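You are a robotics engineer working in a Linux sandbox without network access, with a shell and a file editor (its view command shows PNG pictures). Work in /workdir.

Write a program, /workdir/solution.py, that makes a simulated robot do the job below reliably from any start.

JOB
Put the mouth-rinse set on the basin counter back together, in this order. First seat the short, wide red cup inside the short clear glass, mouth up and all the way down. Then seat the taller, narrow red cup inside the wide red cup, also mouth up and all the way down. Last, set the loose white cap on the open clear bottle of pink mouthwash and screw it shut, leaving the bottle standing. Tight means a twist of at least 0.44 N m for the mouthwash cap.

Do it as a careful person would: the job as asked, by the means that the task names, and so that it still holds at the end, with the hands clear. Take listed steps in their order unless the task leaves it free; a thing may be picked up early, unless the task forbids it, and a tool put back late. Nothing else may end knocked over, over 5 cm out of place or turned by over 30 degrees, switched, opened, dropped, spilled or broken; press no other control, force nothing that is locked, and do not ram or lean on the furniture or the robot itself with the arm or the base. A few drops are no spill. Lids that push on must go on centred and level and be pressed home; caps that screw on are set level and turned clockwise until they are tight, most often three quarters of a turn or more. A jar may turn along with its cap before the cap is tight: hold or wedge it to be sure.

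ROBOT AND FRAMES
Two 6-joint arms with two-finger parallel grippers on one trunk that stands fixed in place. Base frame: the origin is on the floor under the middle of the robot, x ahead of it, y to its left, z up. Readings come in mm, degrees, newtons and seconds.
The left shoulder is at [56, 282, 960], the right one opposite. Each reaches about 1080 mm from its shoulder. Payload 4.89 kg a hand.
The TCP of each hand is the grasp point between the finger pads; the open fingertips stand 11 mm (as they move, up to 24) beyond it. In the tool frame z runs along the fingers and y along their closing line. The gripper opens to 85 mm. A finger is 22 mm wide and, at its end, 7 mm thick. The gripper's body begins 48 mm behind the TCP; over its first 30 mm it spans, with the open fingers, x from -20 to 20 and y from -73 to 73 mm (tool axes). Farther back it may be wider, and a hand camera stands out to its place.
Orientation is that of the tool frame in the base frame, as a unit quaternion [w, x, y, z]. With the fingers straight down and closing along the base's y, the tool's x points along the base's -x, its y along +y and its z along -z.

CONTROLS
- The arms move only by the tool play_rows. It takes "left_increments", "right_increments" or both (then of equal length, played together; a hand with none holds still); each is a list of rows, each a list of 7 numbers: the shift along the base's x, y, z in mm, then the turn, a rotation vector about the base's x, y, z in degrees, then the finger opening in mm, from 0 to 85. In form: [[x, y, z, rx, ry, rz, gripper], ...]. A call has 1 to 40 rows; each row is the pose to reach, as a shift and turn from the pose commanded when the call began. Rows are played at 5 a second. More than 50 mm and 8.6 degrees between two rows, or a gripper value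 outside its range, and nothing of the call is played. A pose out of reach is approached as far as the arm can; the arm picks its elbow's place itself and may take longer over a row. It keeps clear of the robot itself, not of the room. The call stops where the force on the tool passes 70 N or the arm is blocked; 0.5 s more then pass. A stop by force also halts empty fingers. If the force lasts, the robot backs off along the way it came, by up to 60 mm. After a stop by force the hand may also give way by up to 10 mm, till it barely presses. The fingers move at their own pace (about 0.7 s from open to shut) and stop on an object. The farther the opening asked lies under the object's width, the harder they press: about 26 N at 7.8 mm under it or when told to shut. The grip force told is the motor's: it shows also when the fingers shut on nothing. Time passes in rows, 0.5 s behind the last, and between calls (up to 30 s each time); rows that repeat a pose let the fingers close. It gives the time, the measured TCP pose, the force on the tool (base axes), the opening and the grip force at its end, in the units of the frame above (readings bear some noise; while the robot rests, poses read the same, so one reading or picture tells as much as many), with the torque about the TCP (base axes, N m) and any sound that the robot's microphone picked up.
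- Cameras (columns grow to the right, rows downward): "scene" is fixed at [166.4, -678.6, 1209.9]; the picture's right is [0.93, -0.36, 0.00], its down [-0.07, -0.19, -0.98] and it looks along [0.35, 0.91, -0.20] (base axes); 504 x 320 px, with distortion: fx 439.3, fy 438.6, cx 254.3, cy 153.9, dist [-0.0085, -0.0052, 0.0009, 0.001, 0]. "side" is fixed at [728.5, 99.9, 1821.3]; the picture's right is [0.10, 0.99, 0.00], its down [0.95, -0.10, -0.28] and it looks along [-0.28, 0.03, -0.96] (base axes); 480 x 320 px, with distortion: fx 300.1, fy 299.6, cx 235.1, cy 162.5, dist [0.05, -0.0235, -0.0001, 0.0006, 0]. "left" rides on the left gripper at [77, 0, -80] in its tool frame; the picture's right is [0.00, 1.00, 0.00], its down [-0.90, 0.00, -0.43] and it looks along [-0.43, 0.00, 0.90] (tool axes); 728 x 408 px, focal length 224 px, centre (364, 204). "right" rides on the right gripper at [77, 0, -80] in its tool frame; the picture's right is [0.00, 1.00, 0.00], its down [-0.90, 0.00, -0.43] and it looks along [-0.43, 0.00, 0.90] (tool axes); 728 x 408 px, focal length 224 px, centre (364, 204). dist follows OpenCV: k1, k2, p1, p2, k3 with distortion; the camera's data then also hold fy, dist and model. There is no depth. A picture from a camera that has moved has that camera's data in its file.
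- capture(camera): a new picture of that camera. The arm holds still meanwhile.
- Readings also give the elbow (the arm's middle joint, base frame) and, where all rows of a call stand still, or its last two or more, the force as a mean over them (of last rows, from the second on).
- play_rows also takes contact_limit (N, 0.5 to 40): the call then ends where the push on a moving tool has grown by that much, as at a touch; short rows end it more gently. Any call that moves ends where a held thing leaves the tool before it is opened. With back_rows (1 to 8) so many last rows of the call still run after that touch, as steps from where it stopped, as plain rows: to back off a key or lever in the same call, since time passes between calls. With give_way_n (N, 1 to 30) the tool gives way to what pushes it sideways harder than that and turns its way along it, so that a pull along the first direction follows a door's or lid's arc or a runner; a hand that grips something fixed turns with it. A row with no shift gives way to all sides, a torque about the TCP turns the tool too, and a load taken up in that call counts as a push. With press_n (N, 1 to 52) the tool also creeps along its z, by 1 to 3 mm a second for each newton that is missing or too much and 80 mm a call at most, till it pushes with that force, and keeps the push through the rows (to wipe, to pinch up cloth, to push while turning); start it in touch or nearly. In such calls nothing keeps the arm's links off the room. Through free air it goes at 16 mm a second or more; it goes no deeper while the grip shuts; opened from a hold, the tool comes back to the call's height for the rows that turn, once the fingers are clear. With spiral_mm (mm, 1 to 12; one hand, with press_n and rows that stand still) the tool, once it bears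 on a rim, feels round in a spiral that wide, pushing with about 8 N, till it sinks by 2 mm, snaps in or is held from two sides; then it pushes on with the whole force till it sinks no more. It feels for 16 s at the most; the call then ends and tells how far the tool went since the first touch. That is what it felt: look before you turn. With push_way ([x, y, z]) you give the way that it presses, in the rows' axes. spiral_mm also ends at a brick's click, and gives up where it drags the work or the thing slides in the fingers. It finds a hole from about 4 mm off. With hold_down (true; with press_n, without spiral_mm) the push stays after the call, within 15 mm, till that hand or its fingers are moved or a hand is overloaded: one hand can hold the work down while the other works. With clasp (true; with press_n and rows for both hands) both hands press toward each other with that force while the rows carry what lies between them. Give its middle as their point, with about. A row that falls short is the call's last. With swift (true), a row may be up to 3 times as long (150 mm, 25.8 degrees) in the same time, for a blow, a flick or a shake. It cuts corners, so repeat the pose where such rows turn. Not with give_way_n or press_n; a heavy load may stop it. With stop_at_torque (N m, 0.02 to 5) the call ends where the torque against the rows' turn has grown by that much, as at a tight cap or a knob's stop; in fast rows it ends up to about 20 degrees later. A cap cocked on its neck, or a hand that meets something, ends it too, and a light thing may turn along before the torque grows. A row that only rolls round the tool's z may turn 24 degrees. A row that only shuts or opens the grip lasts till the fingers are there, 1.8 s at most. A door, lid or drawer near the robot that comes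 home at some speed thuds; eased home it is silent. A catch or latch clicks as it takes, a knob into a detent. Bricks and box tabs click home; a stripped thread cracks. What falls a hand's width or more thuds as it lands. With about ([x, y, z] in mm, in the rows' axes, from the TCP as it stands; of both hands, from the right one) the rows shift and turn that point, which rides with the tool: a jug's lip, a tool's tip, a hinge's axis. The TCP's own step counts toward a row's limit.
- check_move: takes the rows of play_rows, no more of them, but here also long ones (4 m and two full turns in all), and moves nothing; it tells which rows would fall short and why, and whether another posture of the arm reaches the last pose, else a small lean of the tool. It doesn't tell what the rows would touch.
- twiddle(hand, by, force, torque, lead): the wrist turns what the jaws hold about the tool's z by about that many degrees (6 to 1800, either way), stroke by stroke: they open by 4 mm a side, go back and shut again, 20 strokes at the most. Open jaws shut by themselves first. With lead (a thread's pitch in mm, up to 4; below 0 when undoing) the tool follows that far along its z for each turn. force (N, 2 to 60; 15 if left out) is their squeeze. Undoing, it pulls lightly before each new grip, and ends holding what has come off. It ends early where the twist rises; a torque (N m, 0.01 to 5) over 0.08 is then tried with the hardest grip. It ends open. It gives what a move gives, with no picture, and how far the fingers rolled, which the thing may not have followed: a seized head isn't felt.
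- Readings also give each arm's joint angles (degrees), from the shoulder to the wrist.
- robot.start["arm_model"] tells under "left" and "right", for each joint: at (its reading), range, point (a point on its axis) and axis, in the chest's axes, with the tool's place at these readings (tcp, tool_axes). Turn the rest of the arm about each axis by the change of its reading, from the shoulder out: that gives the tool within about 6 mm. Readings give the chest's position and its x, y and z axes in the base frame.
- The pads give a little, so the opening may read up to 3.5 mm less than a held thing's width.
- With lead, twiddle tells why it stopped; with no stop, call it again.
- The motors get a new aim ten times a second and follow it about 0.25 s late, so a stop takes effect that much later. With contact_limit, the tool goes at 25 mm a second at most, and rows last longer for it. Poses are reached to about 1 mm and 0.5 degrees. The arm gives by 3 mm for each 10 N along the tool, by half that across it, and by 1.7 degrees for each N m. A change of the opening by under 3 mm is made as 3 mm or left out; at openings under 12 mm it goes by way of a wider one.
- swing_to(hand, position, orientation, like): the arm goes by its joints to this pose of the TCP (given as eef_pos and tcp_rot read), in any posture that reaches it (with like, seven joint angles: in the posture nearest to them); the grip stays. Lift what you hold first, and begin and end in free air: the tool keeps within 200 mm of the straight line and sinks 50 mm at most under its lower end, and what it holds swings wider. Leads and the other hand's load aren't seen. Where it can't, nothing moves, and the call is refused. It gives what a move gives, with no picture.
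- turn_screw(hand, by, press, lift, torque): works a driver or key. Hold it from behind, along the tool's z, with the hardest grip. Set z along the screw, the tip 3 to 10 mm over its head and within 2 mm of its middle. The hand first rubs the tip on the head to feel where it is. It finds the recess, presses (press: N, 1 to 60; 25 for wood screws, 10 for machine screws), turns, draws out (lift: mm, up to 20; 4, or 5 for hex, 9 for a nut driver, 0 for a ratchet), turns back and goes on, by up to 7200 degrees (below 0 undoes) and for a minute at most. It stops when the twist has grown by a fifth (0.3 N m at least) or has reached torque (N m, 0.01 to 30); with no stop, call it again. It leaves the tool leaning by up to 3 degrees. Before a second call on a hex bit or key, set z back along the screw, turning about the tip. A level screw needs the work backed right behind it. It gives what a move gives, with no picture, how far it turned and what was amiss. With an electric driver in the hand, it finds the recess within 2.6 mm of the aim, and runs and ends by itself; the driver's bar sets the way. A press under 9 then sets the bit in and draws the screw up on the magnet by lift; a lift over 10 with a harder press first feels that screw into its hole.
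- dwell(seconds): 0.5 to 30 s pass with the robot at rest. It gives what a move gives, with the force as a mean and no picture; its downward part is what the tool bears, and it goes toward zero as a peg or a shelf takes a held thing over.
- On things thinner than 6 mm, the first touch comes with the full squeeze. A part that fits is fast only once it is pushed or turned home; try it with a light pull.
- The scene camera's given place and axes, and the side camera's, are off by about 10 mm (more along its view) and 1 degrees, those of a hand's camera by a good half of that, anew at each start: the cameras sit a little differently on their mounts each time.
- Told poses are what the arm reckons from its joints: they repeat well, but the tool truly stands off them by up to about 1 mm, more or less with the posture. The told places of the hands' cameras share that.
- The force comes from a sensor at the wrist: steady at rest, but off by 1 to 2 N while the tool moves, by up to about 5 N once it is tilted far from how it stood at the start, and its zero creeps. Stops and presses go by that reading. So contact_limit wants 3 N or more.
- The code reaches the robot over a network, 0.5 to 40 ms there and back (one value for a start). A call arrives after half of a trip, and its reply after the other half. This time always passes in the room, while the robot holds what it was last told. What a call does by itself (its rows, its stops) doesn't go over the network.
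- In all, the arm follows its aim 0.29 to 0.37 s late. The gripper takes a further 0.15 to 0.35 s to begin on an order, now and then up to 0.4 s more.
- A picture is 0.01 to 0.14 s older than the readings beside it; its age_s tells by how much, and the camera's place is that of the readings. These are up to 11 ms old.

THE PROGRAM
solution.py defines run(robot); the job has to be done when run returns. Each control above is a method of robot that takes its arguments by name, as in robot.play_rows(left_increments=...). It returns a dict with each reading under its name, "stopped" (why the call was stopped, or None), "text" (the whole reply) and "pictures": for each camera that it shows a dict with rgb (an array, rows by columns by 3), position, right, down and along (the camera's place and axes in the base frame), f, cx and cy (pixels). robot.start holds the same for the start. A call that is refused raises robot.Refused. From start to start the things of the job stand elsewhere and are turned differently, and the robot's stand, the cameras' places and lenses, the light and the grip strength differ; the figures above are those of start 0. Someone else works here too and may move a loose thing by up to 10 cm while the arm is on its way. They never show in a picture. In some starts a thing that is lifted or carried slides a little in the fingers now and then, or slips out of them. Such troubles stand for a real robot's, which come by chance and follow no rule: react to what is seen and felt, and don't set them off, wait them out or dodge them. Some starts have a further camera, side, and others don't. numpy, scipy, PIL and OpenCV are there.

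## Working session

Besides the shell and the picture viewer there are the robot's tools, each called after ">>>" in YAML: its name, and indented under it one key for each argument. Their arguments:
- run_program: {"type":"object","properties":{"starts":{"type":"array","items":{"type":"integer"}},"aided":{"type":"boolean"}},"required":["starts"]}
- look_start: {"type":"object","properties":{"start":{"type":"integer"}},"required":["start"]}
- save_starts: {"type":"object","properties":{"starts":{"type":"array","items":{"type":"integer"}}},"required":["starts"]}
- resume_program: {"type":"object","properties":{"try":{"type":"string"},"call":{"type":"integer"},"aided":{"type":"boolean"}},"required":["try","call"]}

Start 0 reads:
time: 0.0
left_eef_pos: [489.2, 273.2, 1218.9]
left_tcp_rot: [0.0, 0.0, 1.0, 0.0]
left_wrist_force: [0.0, 0.0, 0.0]
left_torque: [0.0, 0.0, 0.0]
left_opening: 85.1
left_grip_force: 0.1
left_joint angles: [1.7, -6.8, 0.0, 85.2, 78.4, 90.0, 1.7]
left_elbow: [9.0, 414.1, 1382.0]
right_eef_pos: [536.5, -162.6, 1160.6]
right_tcp_rot: [0.001, 0.001, 1.0, 0.0]
right_wrist_force: [0.0, 0.0, 0.0]
right_torque: [0.0, 0.0, 0.0]
right_opening: 85.1
right_grip_force: 0.0
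right_joint angles: [14.1, 4.4, 0.0, 82.9, 87.4, 90.0, 14.2]
right_elbow: [89.9, -405.0, 1383.9]
chest position: [-0.1, 0.0, 960.2]
chest axes: [[1.0, 0.0, 0.0], [0.0, 1.0, 0.0], [0.0, 0.0, 1.0]]
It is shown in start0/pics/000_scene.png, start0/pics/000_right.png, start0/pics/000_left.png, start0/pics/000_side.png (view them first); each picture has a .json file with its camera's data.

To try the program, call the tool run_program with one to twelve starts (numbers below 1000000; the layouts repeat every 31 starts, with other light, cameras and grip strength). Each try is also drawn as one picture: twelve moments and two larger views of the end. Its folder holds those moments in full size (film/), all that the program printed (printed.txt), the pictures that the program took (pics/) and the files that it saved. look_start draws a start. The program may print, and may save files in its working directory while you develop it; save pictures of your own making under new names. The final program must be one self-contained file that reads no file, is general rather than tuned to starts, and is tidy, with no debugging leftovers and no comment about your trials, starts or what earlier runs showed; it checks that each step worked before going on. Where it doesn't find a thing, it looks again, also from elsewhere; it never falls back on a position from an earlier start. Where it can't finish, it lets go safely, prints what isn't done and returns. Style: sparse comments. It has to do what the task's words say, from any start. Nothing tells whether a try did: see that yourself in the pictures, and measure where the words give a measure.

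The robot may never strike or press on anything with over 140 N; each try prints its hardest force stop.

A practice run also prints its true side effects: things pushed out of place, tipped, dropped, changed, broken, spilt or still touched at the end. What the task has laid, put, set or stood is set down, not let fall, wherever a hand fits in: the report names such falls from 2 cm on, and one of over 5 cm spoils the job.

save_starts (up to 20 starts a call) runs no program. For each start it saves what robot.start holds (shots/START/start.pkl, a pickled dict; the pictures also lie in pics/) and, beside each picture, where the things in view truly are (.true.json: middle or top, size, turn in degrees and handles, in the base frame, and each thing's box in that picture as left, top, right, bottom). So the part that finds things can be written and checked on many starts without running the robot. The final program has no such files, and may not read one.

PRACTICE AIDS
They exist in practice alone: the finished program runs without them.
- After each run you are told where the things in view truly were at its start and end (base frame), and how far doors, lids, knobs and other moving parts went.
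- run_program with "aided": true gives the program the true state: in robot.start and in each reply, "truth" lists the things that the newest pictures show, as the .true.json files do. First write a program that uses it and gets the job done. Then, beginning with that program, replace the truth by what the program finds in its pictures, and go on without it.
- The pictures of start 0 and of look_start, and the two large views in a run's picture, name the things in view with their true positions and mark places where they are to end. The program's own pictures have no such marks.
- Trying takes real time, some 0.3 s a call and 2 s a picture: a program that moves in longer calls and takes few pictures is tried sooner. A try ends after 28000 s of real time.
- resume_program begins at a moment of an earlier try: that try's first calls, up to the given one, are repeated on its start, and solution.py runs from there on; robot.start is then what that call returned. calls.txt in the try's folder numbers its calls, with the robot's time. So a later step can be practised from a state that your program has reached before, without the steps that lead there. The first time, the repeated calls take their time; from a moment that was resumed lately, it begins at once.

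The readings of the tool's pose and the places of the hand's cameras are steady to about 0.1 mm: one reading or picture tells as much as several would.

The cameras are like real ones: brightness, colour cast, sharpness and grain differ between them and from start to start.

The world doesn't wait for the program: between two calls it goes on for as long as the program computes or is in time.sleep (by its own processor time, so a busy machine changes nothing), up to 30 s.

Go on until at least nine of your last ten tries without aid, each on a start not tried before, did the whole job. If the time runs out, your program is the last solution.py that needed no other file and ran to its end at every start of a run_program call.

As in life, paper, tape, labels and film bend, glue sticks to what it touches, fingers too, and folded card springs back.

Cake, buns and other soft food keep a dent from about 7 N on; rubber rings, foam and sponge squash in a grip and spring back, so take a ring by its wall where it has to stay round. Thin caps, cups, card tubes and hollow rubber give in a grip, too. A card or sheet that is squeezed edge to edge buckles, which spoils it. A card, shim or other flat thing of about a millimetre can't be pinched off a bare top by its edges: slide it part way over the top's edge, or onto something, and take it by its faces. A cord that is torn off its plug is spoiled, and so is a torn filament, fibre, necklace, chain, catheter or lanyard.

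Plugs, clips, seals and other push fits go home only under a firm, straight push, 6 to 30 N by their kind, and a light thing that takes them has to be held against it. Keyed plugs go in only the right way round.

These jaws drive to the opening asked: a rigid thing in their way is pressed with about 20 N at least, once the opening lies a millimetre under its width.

```bash
cd /workdir; ls -laR . | head -50; cat start0/pics/*.json; nproc; free -g; python3 -c "import cv2, scipy, numpy; print(cv2.__version__, scipy.__version__, numpy.__version__)"; pip list 2>/dev/null
```

```text
.:
total 16
drwxr-xr-x  4 agent agent 4096 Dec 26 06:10 .
drwxr-xr-x 22 root  root  4096 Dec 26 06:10 ..
drwxr-xr-x  2 agent agent 4096 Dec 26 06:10 pics
drwxr-xr-x  3 agent agent 4096 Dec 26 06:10 start0

./pics:
total 8
drwxr-xr-x 2 agent agent 4096 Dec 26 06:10 .
drwxr-xr-x 4 agent agent 4096 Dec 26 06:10 ..

./start0:
total 12
drwxr-xr-x 3 agent agent 4096 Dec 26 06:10 .
drwxr-xr-x 4 agent agent 4096 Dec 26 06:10 ..
drwxr-xr-x 2 agent agent 4096 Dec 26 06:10 pics

./start0/pics:
total 1352
drwxr-xr-x 2 agent agent   4096 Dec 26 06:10 .
drwxr-xr-x 3 agent agent   4096 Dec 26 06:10 ..
-rw-r--r-- 1 agent agent    193 Jan  1  1970 000_left.json
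-rw-r--r-- 1 agent agent 379578 Jan  1  1970 000_left.png
-rw-r--r-- 1 agent agent    194 Jan  1  1970 000_right.json
-rw-r--r-- 1 agent agent 430279 Jan  1  1970 000_right.png
-rw-r--r-- 1 agent agent    273 Jan  1  1970 000_scene.json
-rw-r--r-- 1 agent agent 266347 Jan  1  1970 000_scene.png
-rw-r--r-- 1 agent agent    271 Jan  1  1970 000_side.json
-rw-r--r-- 1 agent agent 271207 Jan  1  1970 000_side.png
{"position": [413.1, 273.9, 1299.0], "right": [-0.0004, 1.0, 0.0005], "down": [0.9026, 0.0002, 0.4305], "along": [0.4305, 0.0005, -0.9026], "f": 223.8, "cx": 364.0, "cy": 204.0, "age_s": 0.128}{"position": [459.1, -162.5, 1239.9], "right": [0.0015, 1.0, 0.0012], "down": [0.9016, -0.0019, 0.4325], "along": [0.4325, 0.0004, -0.9016], "f": 223.8, "cx": 364.0, "cy": 204.0, "age_s": 0.128}{"position": [166.4, -678.6, 1209.9], "right": [0.9322, -0.3619, 0.0], "down": [-0.0742, -0.1911, -0.9788], "along": [0.3542, 0.9124, -0.205], "f": 439.3, "cx": 254.3, "cy": 153.9, "fy": 438.6, "dist": [-0.0085, -0.0052, 0.0009, 0.001, 0], "model": "radial", "age_s": 0.11}{"position": [728.5, 99.9, 1821.3], "right": [0.1025, 0.9947, 0.0], "down": [0.9548, -0.0984, -0.2806], "along": [-0.2791, 0.0288, -0.9598], "f": 300.1, "cx": 235.1, "cy": 162.5, "fy": 299.6, "dist": [0.05, -0.0235, -0.0001, 0.0006, 0], "model": "radial", "age_s": 0.131}2
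               total        used        free      shared  buff/cache   available
Mem:               3           0           3           0           0           3
Swap:              0           0           0
4.12.0 1.16.1 2.3.5
```

View /workdir/start0/pics/000_scene.png

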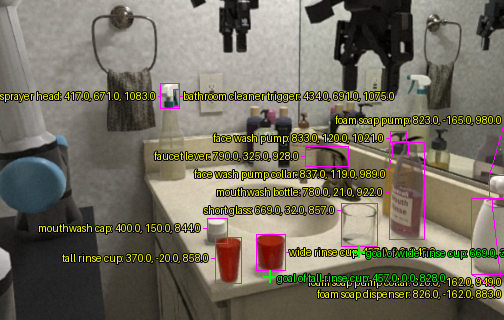

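View /workdir/start0/pics/000_right.png

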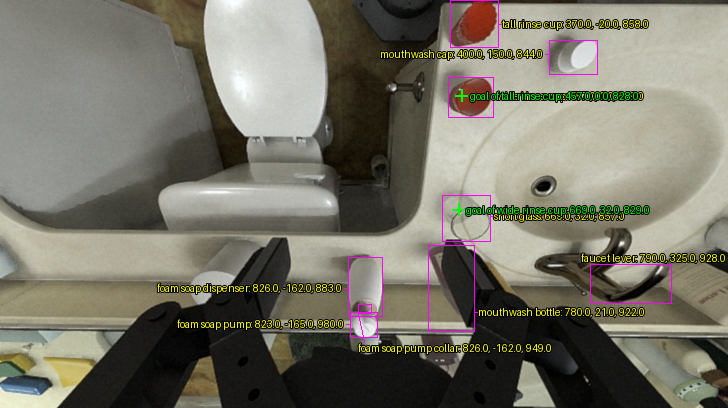

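View /workdir/start0/pics/000_left.png

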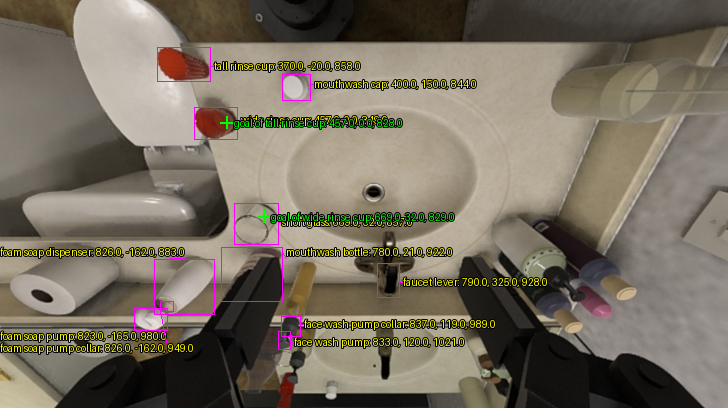

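View /workdir/start0/pics/000_side.png

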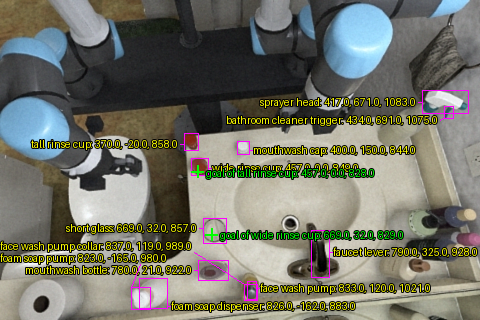

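>>> save_starts:
  starts: [0,1,2,3,4,5,6,7,8,9,10,11,12,13,14,15,16,17,18,19]

```text
shots/0: start.pkl, pics/000_scene.true.json, pics/000_right.true.json, pics/000_left.true.json, pics/000_side.true.json
shots/1: start.pkl, pics/000_scene.true.json, pics/000_right.true.json, pics/000_left.true.json, pics/000_side.true.json
shots/2: start.pkl, pics/000_scene.true.json, pics/000_right.true.json, pics/000_left.true.json, pics/000_side.true.json
shots/3: start.pkl, pics/000_scene.true.json, pics/000_right.true.json, pics/000_left.true.json, pics/000_side.true.json
shots/4: start.pkl, pics/000_scene.true.json, pics/000_right.true.json, pics/000_left.true.json, pics/000_side.true.json
shots/5: start.pkl, pics/000_scene.true.json, pics/000_right.true.json, pics/000_left.true.json, pics/000_side.true.json
shots/6: start.pkl, pics/000_scene.true.json, pics/000_right.true.json, pics/000_left.true.json, pics/000_side.true.json
shots/7: start.pkl, pics/000_scene.true.json, pics/000_right.true.json, pics/000_left.true.json, pics/000_side.true.json
shots/8: start.pkl, pics/000_scene.true.json, pics/000_right.true.json, pics/000_left.true.json, pics/000_side.true.json
shots/9: start.pkl, pics/000_scene.true.json, pics/000_right.true.json, pics/000_left.true.json, pics/000_side.true.json
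shots/10: start.pkl, pics/000_scene.true.json, pics/000_right.true.json, pics/000_left.true.json, pics/000_side.true.json
shots/11: start.pkl, pics/000_scene.true.json, pics/000_right.true.json, pics/000_left.true.json, pics/000_side.true.json
shots/12: start.pkl, pics/000_scene.true.json, pics/000_right.true.json, pics/000_left.true.json, pics/000_side.true.json
shots/13: start.pkl, pics/000_scene.true.json, pics/000_right.true.json, pics/000_left.true.json, pics/000_side.true.json
shots/14: start.pkl, pics/000_scene.true.json, pics/000_right.true.json, pics/000_left.true.json, pics/000_side.true.json
shots/15: start.pkl, pics/000_scene.true.json, pics/000_right.true.json, pics/000_left.true.json, pics/000_side.true.json
shots/16: start.pkl, pics/000_scene.true.json, pics/000_right.true.json, pics/000_left.true.json, pics/000_side.true.json
shots/17: start.pkl, pics/000_scene.true.json, pics/000_right.true.json, pics/000_left.true.json, pics/000_side.true.json
shots/18: start.pkl, pics/000_scene.true.json, pics/000_right.true.json, pics/000_left.true.json, pics/000_side.true.json
shots/19: start.pkl, pics/000_scene.true.json, pics/000_right.true.json, pics/000_left.true.json, pics/000_side.true.json
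```

```bash
cd /workdir; ls shots/0 shots/0/pics; cat shots/0/pics/000_left.true.json; echo; python3 -c "
import pickle
s=pickle.load(open('shots/0/start.pkl','rb'))
for k,v in s.items():
    if k=='pictures':
        for c,p in v.items(): print(c,{a:(b.shape if a=='rgb' else b) for a,b in p.items()})
    else: print(k,':',v)
"; python3 --version; python3 -c "import torch" ; python3 -c "import sklearn"; python3 -c "import matplotlib"; which gcc g++ cc
```

```text
shots/0:
pics
start.pkl

shots/0/pics:
000_left.json
000_left.png
000_left.true.json
000_right.json
000_right.png
000_right.true.json
000_scene.json
000_scene.png
000_scene.true.json
000_side.json
000_side.png
000_side.true.json
{"time_s": 0.0, "things": [{"name": "wide rinse cup", "centre": [457.0, 0.0, 849.0], "size": [54.0, 54.0, 50.0], "yaw": -113.0, "tilt": 0, "foot_top_z": [824.0, 874.0], "box": [194, 107, 237, 139]}, {"name": "cup glass", "top": [669.0, 32.0, 829.0], "size": [47.0, 47.0], "yaw": -151.0}, {"name": "tall rinse cup", "centre": [370.0, -20.0, 858.0], "size": [44.0, 44.0, 68.0], "yaw": 135.0, "tilt": 0, "foot_top_z": [824.0, 892.0], "box": [157, 47, 210, 81]}, {"name": "rinse cup", "top": [457.0, 0.0, 828.0], "size": [30.0, 30.0], "yaw": -113.0}, {"name": "mouthwash bottle", "centre": [780.0, 21.0, 922.0], "size": [78.0, 45.0, 197.0], "yaw": -90.0, "tilt": 0, "foot_top_z": [824.0, 1021.0], "box": [221, 247, 282, 301]}, {"name": "foam soap pump", "centre": [823.0, -165.0, 980.0], "handles": [[826.0, -162.0, 995.0]], "moves": "slides", "axis": [0.0, 0.0, -1.0], "now": -0.0, "shut_open": [0.0, 7.0], "box": [134, 308, 167, 330]}, {"name": "foam soap pump collar", "centre": [826.0, -162.0, 949.0], "size": [26.0, 25.0, 11.0], "yaw": -90.0, "tilt": 0, "foot_top_z": [943.0, 954.0], "box": [160, 301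, 173, 311]}, {"name": "short glass", "centre": [669.0, 32.0, 857.0], "size": [69.0, 69.0, 67.0], "yaw": -151.0, "tilt": 0, "foot_top_z": [824.0, 891.0], "box": [234, 203, 278, 244]}, {"name": "mouthwash cap", "centre": [400.0, 150.0, 844.0], "size": [42.0, 41.0, 40.0], "yaw": -90.0, "tilt": 0, "foot_top_z": [824.0, 864.0], "box": [282, 74, 310, 100]}, {"name": "foam soap dispenser", "centre": [826.0, -162.0, 883.0], "size": [75.0, 71.0, 118.0], "yaw": -90.0, "tilt": 0, "foot_top_z": [824.0, 942.0], "box": [154, 259, 214, 314]}, {"name": "sprayer head", "centre": [417.0, 671.0, 1083.0], "size": [90.0, 33.0, 71.0], "yaw": -128.0, "tilt": 0, "foot_top_z": [1047.0, 1118.0]}, {"name": "faucet lever", "centre": [790.0, 325.0, 928.0], "handles": [[729.0, 325.0, 957.0]], "moves": "turns", "axis": [0.0, 1.0, 0.0], "pivot": [807.0, 325.0, 907.0], "now": -0.0, "shut_open": [0.0, 28.0], "box": [377, 263, 399, 297]}, {"name": "face wash pump", "centre": [833.0, 120.0, 1021.0], "handles": [[837.0, 119.0, 1027.0]], "moves": "slides", "axis": [0.0, 0.0, -1.0], "now": -0.0, "shut_open": [0.0, 8.0], "box": [278, 331, 290, 349]}, {"name": "face wash pump collar", "centre": [837.0, 119.0, 989.0], "size": [34.0, 33.0, 27.0], "yaw": -18.0, "tilt": 0, "foot_top_z": [975.0, 1002.0], "box": [281, 316, 300, 336]}, {"name": "bathroom cleaner trigger", "centre": [434.0, 691.0, 1075.0], "handles": [[437.0, 696.0, 1063.0]], "moves": "turns", "axis": [-0.79, 0.62, 0.0], "pivot": [429.0, 685.0, 1102.0], "now": -0.0, "shut_open": [0.0, 20.0]}]}
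stopped : None
text : time: 0.0
left_eef_pos: [489.2, 273.2, 1218.9]
left_tcp_rot: [0.0, 0.0, 1.0, 0.0]
left_wrist_force: [0.0, 0.0, 0.0]
left_torque: [0.0, 0.0, 0.0]
left_opening: 85.1
left_grip_force: 0.1
left_joint angles: [1.7, -6.8, 0.0, 85.2, 78.4, 90.0, 1.7]
left_elbow: [9.0, 414.1, 1382.0]
right_eef_pos: [536.5, -162.6, 1160.6]
right_tcp_rot: [0.001, 0.001, 1.0, 0.0]
right_wrist_force: [0.0, 0.0, 0.0]
right_torque: [0.0, 0.0, 0.0]
right_opening: 85.1
right_grip_force: 0.0
right_joint angles: [14.1, 4.4, 0.0, 82.9, 87.4, 90.0, 14.2]
right_elbow: [89.9, -405.0, 1383.9]
chest position: [-0.1, 0.0, 960.2]
chest axes: [[1.0, 0.0, 0.0], [0.0, 1.0, 0.0], [0.0, 0.0, 1.0]]
time : 0.0
left_eef_pos : [489.2, 273.2, 1218.9]
left_tcp_rot : [0.0, 0.0, 1.0, 0.0]
left_wrist_force : [0.0, 0.0, 0.0]
left_torque : [0.0, 0.0, 0.0]
left_opening : 85.1
left_grip_force : 0.1
left_joint angles : [1.7, -6.8, 0.0, 85.2, 78.4, 90.0, 1.7]
left_elbow : [9.0, 414.1, 1382.0]
right_eef_pos : [536.5, -162.6, 1160.6]
right_tcp_rot : [0.001, 0.001, 1.0, 0.0]
right_wrist_force : [0.0, 0.0, 0.0]
right_torque : [0.0, 0.0, 0.0]
right_opening : 85.1
right_grip_force : 0.0
right_joint angles : [14.1, 4.4, 0.0, 82.9, 87.4, 90.0, 14.2]
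right_elbow : [89.9, -405.0, 1383.9]
chest position : [-0.1, 0.0, 960.2]
chest axes : [[1.0, 0.0, 0.0], [0.0, 1.0, 0.0], [0.0, 0.0, 1.0]]
scene {'position': array([ 166.4, -678.6, 1209.9]), 'right': array([ 0.9322, -0.3619,  0.    ]), 'down': array([-0.0742, -0.1911, -0.9788]), 'along': array([ 0.3542,  0.9124, -0.205 ]), 'f': 439.3, 'cx': 254.3, 'cy': 153.9, 'fy': 438.6, 'dist': array([-0.0085, -0.0052,  0.0009,  0.001 ,  0.    ]), 'model': 'radial', 'age_s': 0.11, 'rgb': (320, 504, 3)}
right {'position': array([ 459.1, -162.5, 1239.9]), 'right': array([0.0015, 1.    , 0.0012]), 'down': array([ 0.9016, -0.0019,  0.4325]), 'along': array([ 4.325e-01,  4.000e-04, -9.016e-01]), 'f': 223.8, 'cx': 364.0, 'cy': 204.0, 'age_s': 0.128, 'rgb': (408, 728, 3)}
left {'position': array([ 413.1,  273.9, 1299. ]), 'right': array([-4.e-04,  1.e+00,  5.e-04]), 'down': array([9.026e-01, 2.000e-04, 4.305e-01]), 'along': array([ 4.305e-01,  5.000e-04, -9.026e-01]), 'f': 223.8, 'cx': 364.0, 'cy': 204.0, 'age_s': 0.128, 'rgb': (408, 728, 3)}
side {'position': array([ 728.5,   99.9, 1821.3]), 'right': array([0.1025, 0.9947, 0.    ]), 'down': array([ 0.9548, -0.0984, -0.2806]), 'along': array([-0.2791,  0.0288, -0.9598]), 'f': 300.1, 'cx': 235.1, 'cy': 162.5, 'fy': 299.6, 'dist': array([ 0.05  , -0.0235, -0.0001,  0.0006,  0.    ]), 'model': 'radial', 'age_s': 0.131, 'rgb': (320, 480, 3)}
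arm_model : {'left': {'at': [1.66, -6.81, 0.0, 85.22, 78.39, 89.96, 1.67], 'range': [[-170.0, 170.0], [-95.0, 112.0], [0.0, 0.0], [2.0, 164.0], [-66.0, 273.0], [-170.0, 170.0], [-175.0, 175.0]], 'point': [[60.0, 420.0, 0.0], [56.0, 282.1, 0.0], [56.0, 282.1, 0.0], [9.4, 414.5, 422.0], [393.3, 403.3, 500.8], [389.6, 276.4, 500.8], [489.5, 273.4, 400.7]], 'axis': [[0.0, 0.0, -1.0], [0.029, 0.9996, 0.0], [0.0, 0.0, 0.0], [0.029, 0.9996, 0.0], [-0.029, -0.9996, 0.0], [0.9996, -0.029, -0.0004], [0.0004, 0.0006, 1.0]], 'slides': [False, False, False, False, False, False, False], 'tcp': [489.4, 273.3, 258.7], 'tool_axes': [[-1.0, -0.0002, 0.0004], [-0.0002, 1.0, -0.0006], [-0.0004, -0.0006, -1.0]]}, 'right': {'at': [14.06, 4.43, 0.0, 82.85, 87.37, 90.0, 14.16], 'range': [[-170.0, 170.0], [-95.0, 112.0], [0.0, 0.0], [2.0, 164.0], [-66.0, 273.0], [-170.0, 170.0], [-175.0, 175.0]], 'point': [[60.0, -420.0, 0.0], [26.5, -286.1, 0.0], [26.5, -286.1, 0.0], [90.1, -405.2, 423.7], [470.0, -310.1, 442.3], [439.1, -186.9, 442.3], [536.3, -162.6, 342.5]], 'axis': [[0.0, 0.0, 1.0], [-0.2429, 0.9701, 0.0], [0.0, 0.0, 0.0], [-0.2429, 0.9701, 0.0], [0.2429, -0.9701, 0.0], [-0.9701, -0.2429, -0.0016], [0.0015, 0.0004, -1.0]], 'slides': [False, False, False, False, False, False, False], 'tcp': [536.5, -162.6, 200.5], 'tool_axes': [[-1.0, 0.0018, -0.0015], [0.0018, 1.0, 0.0004], [0.0015, 0.0004, -1.0]]}}
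Python 3.13.15Traceback (most recent call last):
  File "<string>", line 1, in <module>
    import torch
ModuleNotFoundError: No module named 'torch'
Traceback (most recent call last):
  File "<string>", line 1, in <module>
    import sklearn
ModuleNotFoundError: No module named 'sklearn'
Traceback (most recent call last):
  File "<string>", line 1, in <module>
    import matplotlib
ModuleNotFoundError: No module named 'matplotlib'
which: no gcc in (/usr/local/sbin:/usr/local/bin:/usr/sbin:/usr/bin:/sbin:/bin)
which: no g++ in (/usr/local/sbin:/usr/local/bin:/usr/sbin:/usr/bin:/sbin:/bin)
which: no cc in (/usr/local/sbin:/usr/local/bin:/usr/sbin:/usr/bin:/sbin:/bin)
```

```bash
cd /workdir; cat > lib_truth.py <<'E'
import json,glob,pickle,numpy as np
def truth(s):
    d={}
    for f in glob.glob(f'shots/{s}/pics/*.true.json'):
        for t in json.load(open(f))['things']:
            d[t['name']]=t
    return d
def start(s): return pickle.load(open(f'shots/{s}/start.pkl','rb'))
E
python3 -c "
from lib_truth import *
for s in range(20):
    d=truth(s); st=start(s)
    print(s, list(st['pictures']), st['left_eef_pos'], st['right_eef_pos'], st['chest position'])
    for n in ['wide rinse cup','tall rinse cup','short glass','mouthwash cap','mouthwash bottle','foam soap dispenser','face wash pump collar']:
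        t=d.get(n)
        if t: print('   ',n,t['centre'],t['size'],t['yaw'],t['tilt'],t['foot_top_z'])
    print('    faucet',d['faucet lever']['pivot'],d['faucet lever']['axis'], d['cup glass'], d['rinse cup'])
"
```

```text
0 ['scene', 'right', 'left', 'side'] [489.2, 273.2, 1218.9] [536.5, -162.6, 1160.6] [-0.1, 0.0, 960.2]
    wide rinse cup [457.0, 0.0, 849.0] [54.0, 54.0, 50.0] -113.0 0 [824.0, 874.0]
    tall rinse cup [370.0, -20.0, 858.0] [44.0, 44.0, 68.0] 135.0 0 [824.0, 892.0]
    short glass [669.0, 32.0, 857.0] [69.0, 69.0, 67.0] -151.0 0 [824.0, 891.0]
    mouthwash cap [400.0, 150.0, 844.0] [42.0, 41.0, 40.0] -90.0 0 [824.0, 864.0]
    mouthwash bottle [780.0, 21.0, 922.0] [78.0, 45.0, 197.0] -90.0 0 [824.0, 1021.0]
    foam soap dispenser [826.0, -162.0, 883.0] [75.0, 71.0, 118.0] -90.0 0 [824.0, 942.0]
    face wash pump collar [837.0, 119.0, 989.0] [34.0, 33.0, 27.0] -18.0 0 [975.0, 1002.0]
    faucet [807.0, 325.0, 907.0] [0.0, 1.0, 0.0] {'name': 'cup glass', 'top': [669.0, 32.0, 829.0], 'size': [47.0, 47.0], 'yaw': -151.0} {'name': 'rinse cup', 'top': [457.0, 0.0, 828.0], 'size': [30.0, 30.0], 'yaw': -113.0}
1 ['scene', 'right', 'left', 'side'] [372.5, 110.1, 1260.6] [506.5, -240.6, 1203.1] [-0.1, -0.0, 960.0]
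    wide rinse cup [389.0, -46.0, 849.0] [54.0, 54.0, 50.0] 127.0 0 [824.0, 874.0]
    tall rinse cup [516.0, -37.0, 858.0] [44.0, 44.0, 68.0] 118.0 0 [824.0, 892.0]
    short glass [676.0, -64.0, 857.0] [69.0, 69.0, 67.0] 37.0 0 [824.0, 891.0]
    mouthwash cap [400.0, 50.0, 844.0] [42.0, 41.0, 40.0] -90.0 0 [824.0, 864.0]
    mouthwash bottle [780.0, -153.0, 922.0] [78.0, 45.0, 197.0] -90.0 0 [824.0, 1021.0]Traceback (most recent call last):
  File "<string>", line 9, in <module>
    print('    faucet',d['faucet lever']['pivot'],d['faucet lever']['axis'], d['cup glass'], d['rinse cup'])
                       ~^^^^^^^^^^^^^^^^
KeyError: 'faucet lever'
```

```bash
cd /workdir; mkdir -p v; python3 -c "
from lib_truth import *
import cv2
for cam in ['scene','left','right']:
    ims=[]
    for s in range(12):
        im=start(s)['pictures'][cam]['rgb'][...,::-1].copy()
        cv2.putText(im,str(s),(5,20),0,0.7,(0,255,255),2)
        ims.append(im)
    n=3
    cv2.imwrite(f'v/m_{cam}.png',np.vstack([np.hstack(ims[i:i+n]) for i in range(0,12,n)]))
"
```

```text
(no output)
```

View /workdir/v/m_scene.png

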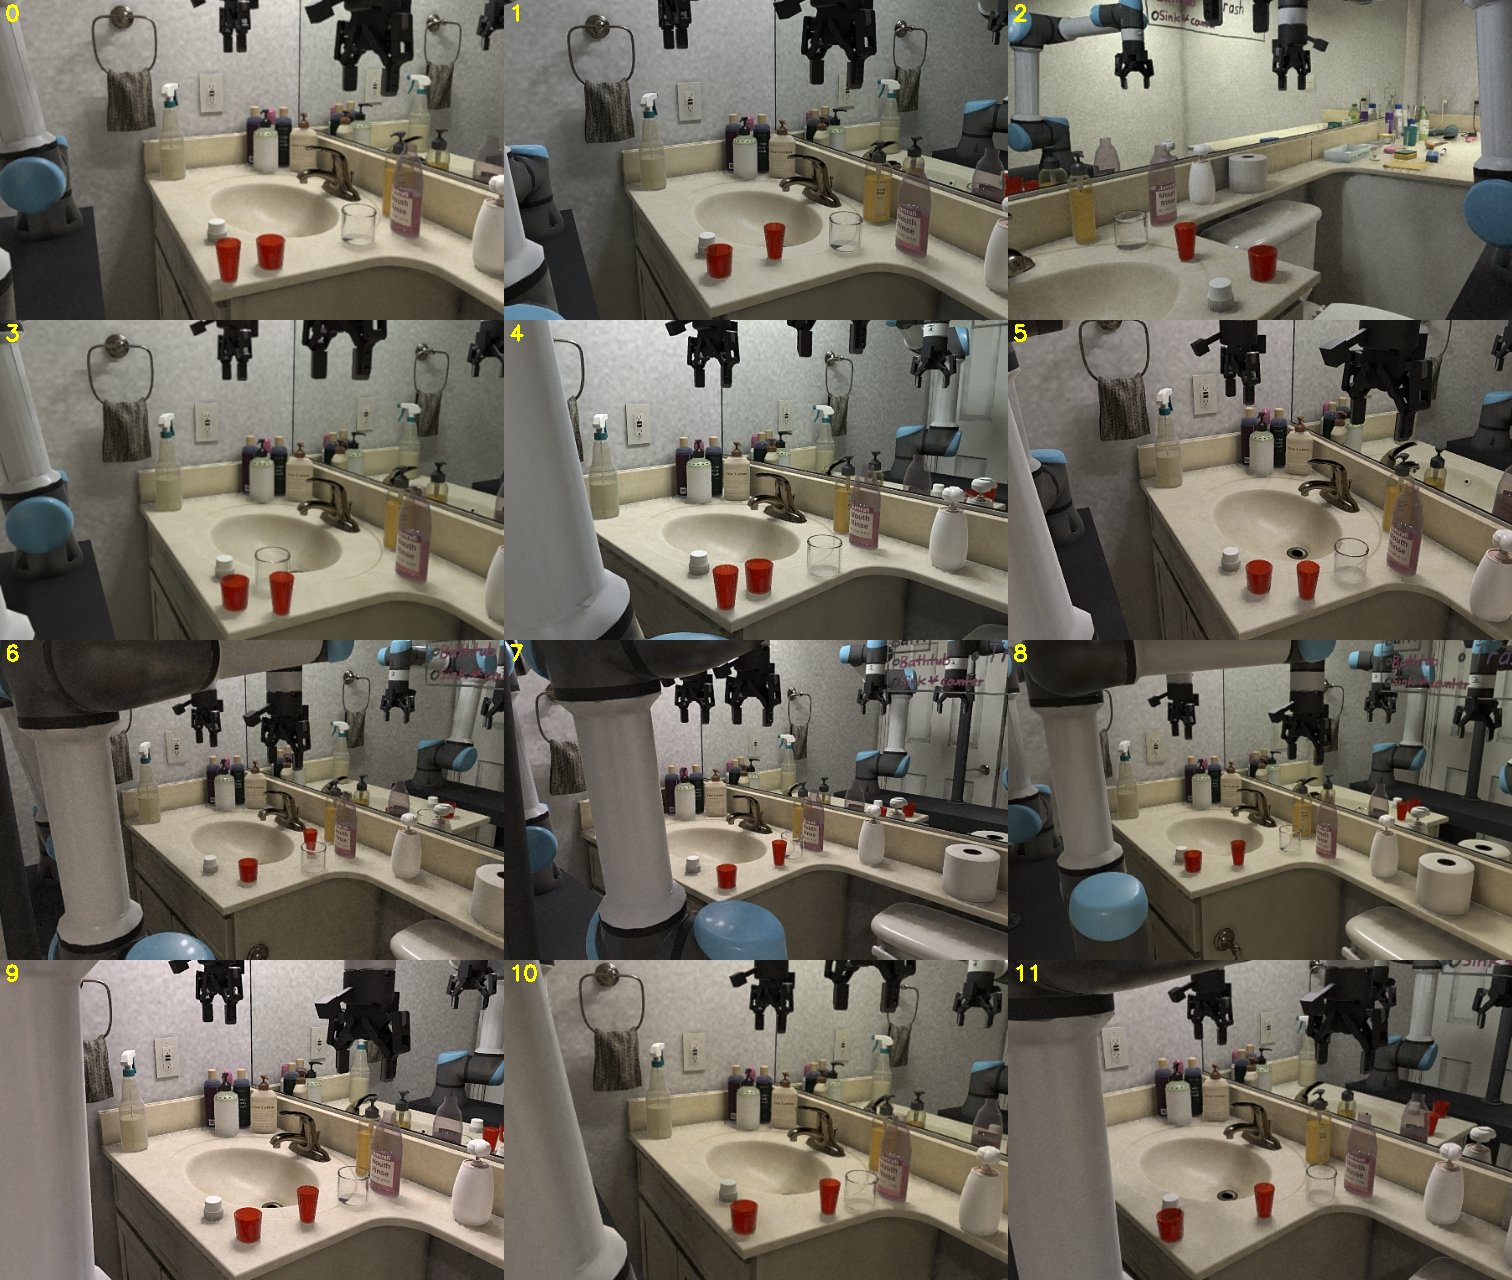

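View /workdir/v/m_left.png

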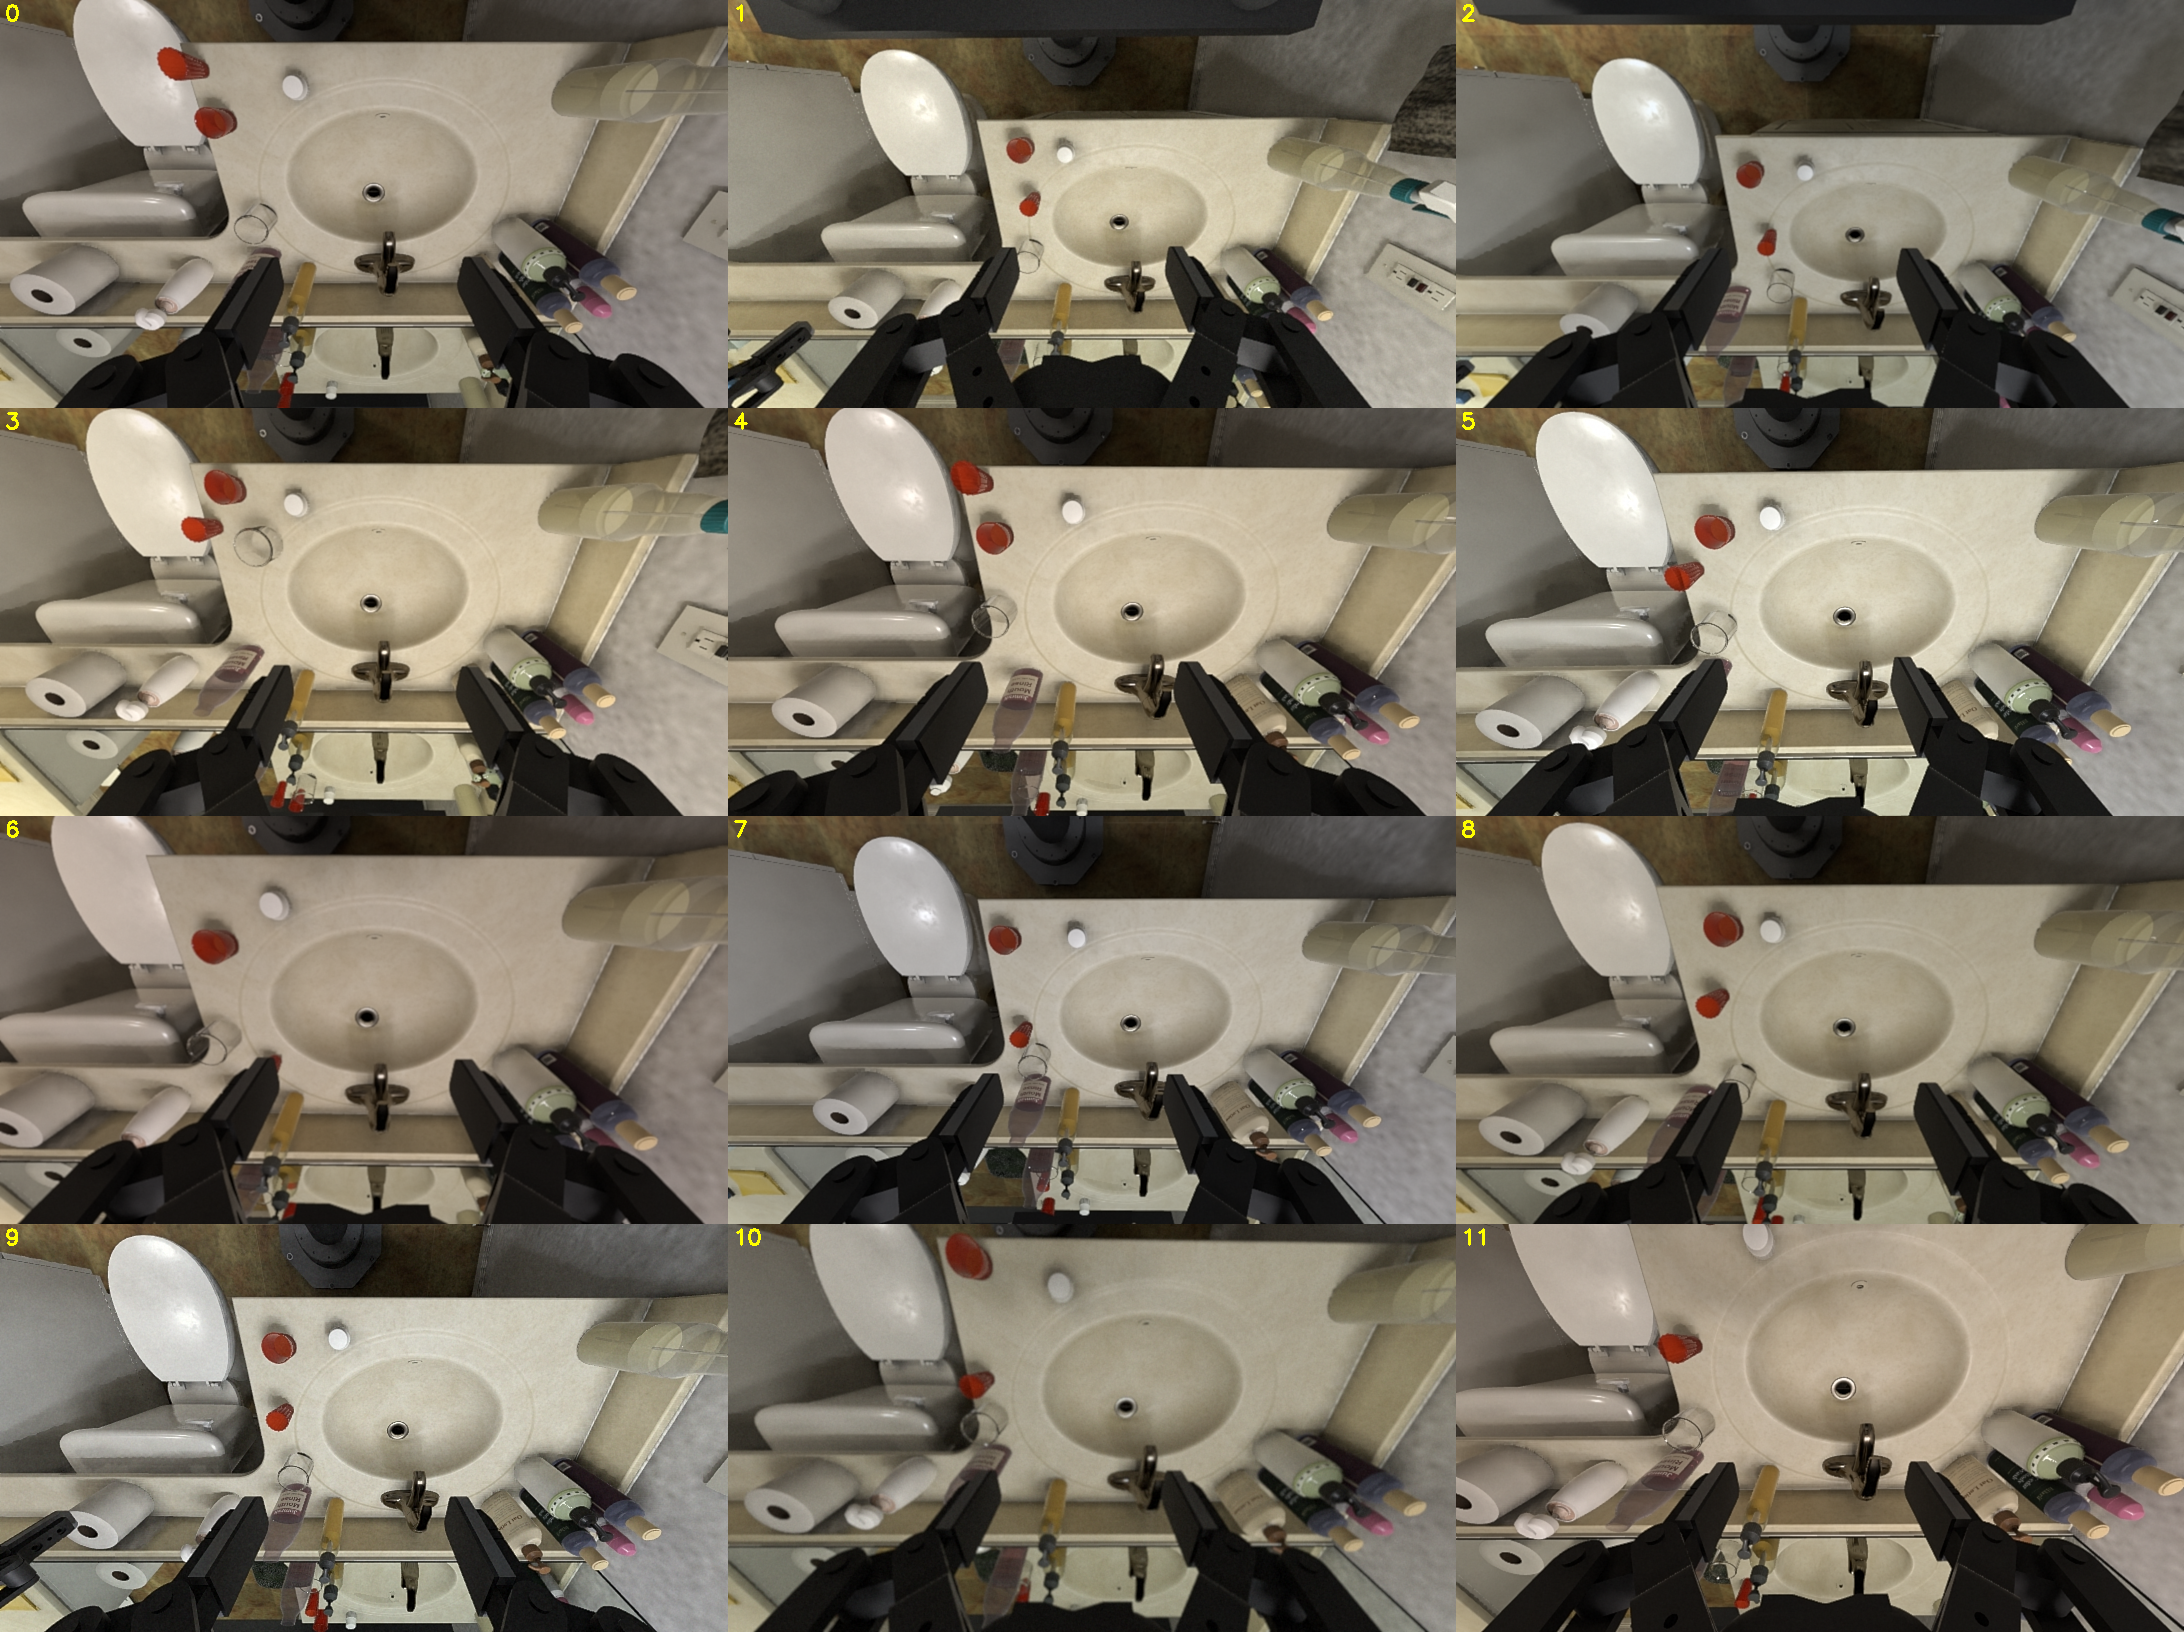

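```bash
cd /workdir; python3 -c "
from lib_truth import *
for s in range(20):
    d=truth(s); st=start(s)
    o=''
    for n in ['wide rinse cup','tall rinse cup','short glass','mouthwash cap','mouthwash bottle','foam soap dispenser','face wash pump collar']:
        t=d.get(n)
        o+=' %s %s'%(n.split()[0][:4]+n.split()[-1][:3],[int(x) for x in t['centre'][:2]]) if t else ' -'
    b=d['mouthwash bottle']
    print(s, len(st['pictures']),o, b['yaw'],b['foot_top_z'], d['mouthwash cap']['yaw'], st['pictures']['scene']['position'], st['left_eef_pos'], st['right_eef_pos'])
names=set()
for s in range(20):
    for n,t in truth(s).items(): names.add((n,str(t.get('size'))))
for n in sorted(names): print(n)
"
```

```text
0 4  widecup [457, 0] tallcup [370, -20] shorgla [669, 32] moutcap [400, 150] moutbot [780, 21] foamdis [826, -162] facecol [837, 119] -90.0 [824.0, 1021.0] -90.0 [ 166.4 -678.6 1209.9] [489.2, 273.2, 1218.9] [536.5, -162.6, 1160.6]
1 4  widecup [389, -46] tallcup [516, -37] shorgla [676, -64] moutcap [400, 50] moutbot [780, -153] - - -90.0 [824.0, 1021.0] -90.0 [ 111.3 -781.4 1243.8] [372.5, 110.1, 1260.6] [506.5, -240.6, 1203.1]
2 4  widecup [455, -69] tallcup [628, -46] - moutcap [450, 50] moutbot [830, -162] foamdis [876, -345] - -90.0 [824.0, 1021.0] -90.0 [  30.3  505.1 1174.3] [380.0, 77.8, 1249.2] [622.7, -430.0, 1159.1]
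3 4  widecup [374, 29] tallcup [441, -25] shorgla [473, 73] moutcap [400, 150] moutbot [748, -20] - - -90.0 [824.0, 1021.0] -90.0 [ 108.4 -658.  1244.2] [481.7, 286.1, 1234.9] [443.6, -167.1, 1244.0]
4 4  widecup [442, -38] tallcup [355, -52] shorgla [596, -64] moutcap [400, 100] moutbot [780, -28] - facecol [837, 69] -90.0 [824.0, 1021.0] -90.0 [ -64.6 -621.5 1203.1] [457.3, 125.4, 1206.3] [430.8, -199.5, 1252.3]
5 4  widecup [420, -46] tallcup [492, -111] shorgla [614, -86] moutcap [400, 50] moutbot [726, -120] foamdis [772, -303] facecol [837, 19] -90.0 [824.0, 1021.0] -90.0 [  97.  -703.  1362.3] [458.3, 123.3, 1180.8] [500.1, -254.4, 1207.2]
6 4  widecup [460, 45] tallcup [712, 91] shorgla [644, -4] moutcap [400, 150] moutbot [780, 11] - facecol [837, 119] -90.0 [824.0, 1021.0] -90.0 [ -97.5 -876.5 1375.7] [477.7, 293.4, 1164.5] [459.7, -117.6, 1173.5]
7 4  widecup [403, 9] tallcup [611, 17] - moutcap [400, 150] moutbot [780, 27] - - -90.0 [824.0, 1021.0] -90.0 [-294.1 -801.8 1299.9] [439.0, 177.5, 1244.3] [369.7, -117.8, 1254.5]
8 4  widecup [397, -29] tallcup [524, -68] - moutcap [400, 50] moutbot [780, -166] foamdis [826, -349] facecol [837, 19] -90.0 [824.0, 1021.0] -90.0 [  -98.7 -1068.3  1351.6] [454.2, 136.4, 1188.8] [541.7, -330.6, 1178.9]
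9 4  widecup [415, -10] tallcup [550, -25] shorgla [694, -13] moutcap [400, 100] moutbot [780, -30] foamdis [826, -213] facecol [837, 69] -90.0 [824.0, 1021.0] -90.0 [  13.2 -643.4 1266.1] [452.3, 143.5, 1230.6] [534.3, -168.7, 1157.7]
10 4  widecup [366, 15] tallcup [556, -7] shorgla [640, -12] moutcap [400, 150] moutbot [728, -20] - facecol [837, 119] -90.0 [824.0, 1021.0] -90.0 [  -1.9 -641.8 1264.8] [525.0, 194.8, 1196.4] [432.3, -194.7, 1255.5]
11 4  widecup [306, 26] tallcup [496, -38] shorgla [647, -65] moutcap [350, 100] moutbot [730, -110] foamdis [776, -293] facecol [787, 69] -90.0 [824.0, 1021.0] -90.0 [ -52.4 -651.3 1340.9] [528.1, 187.9, 1174.9] [524.1, -198.8, 1185.0]Traceback (most recent call last):
  File "<string>", line 10, in <module>
    print(s, len(st['pictures']),o, b['yaw'],b['foot_top_z'], d['mouthwash cap']['yaw'], st['pictures']['scene']['position'], st['left_eef_pos'], st['right_eef_pos'])
                                                              ~^^^^^^^^^^^^^^^^^
KeyError: 'mouthwash cap'
```

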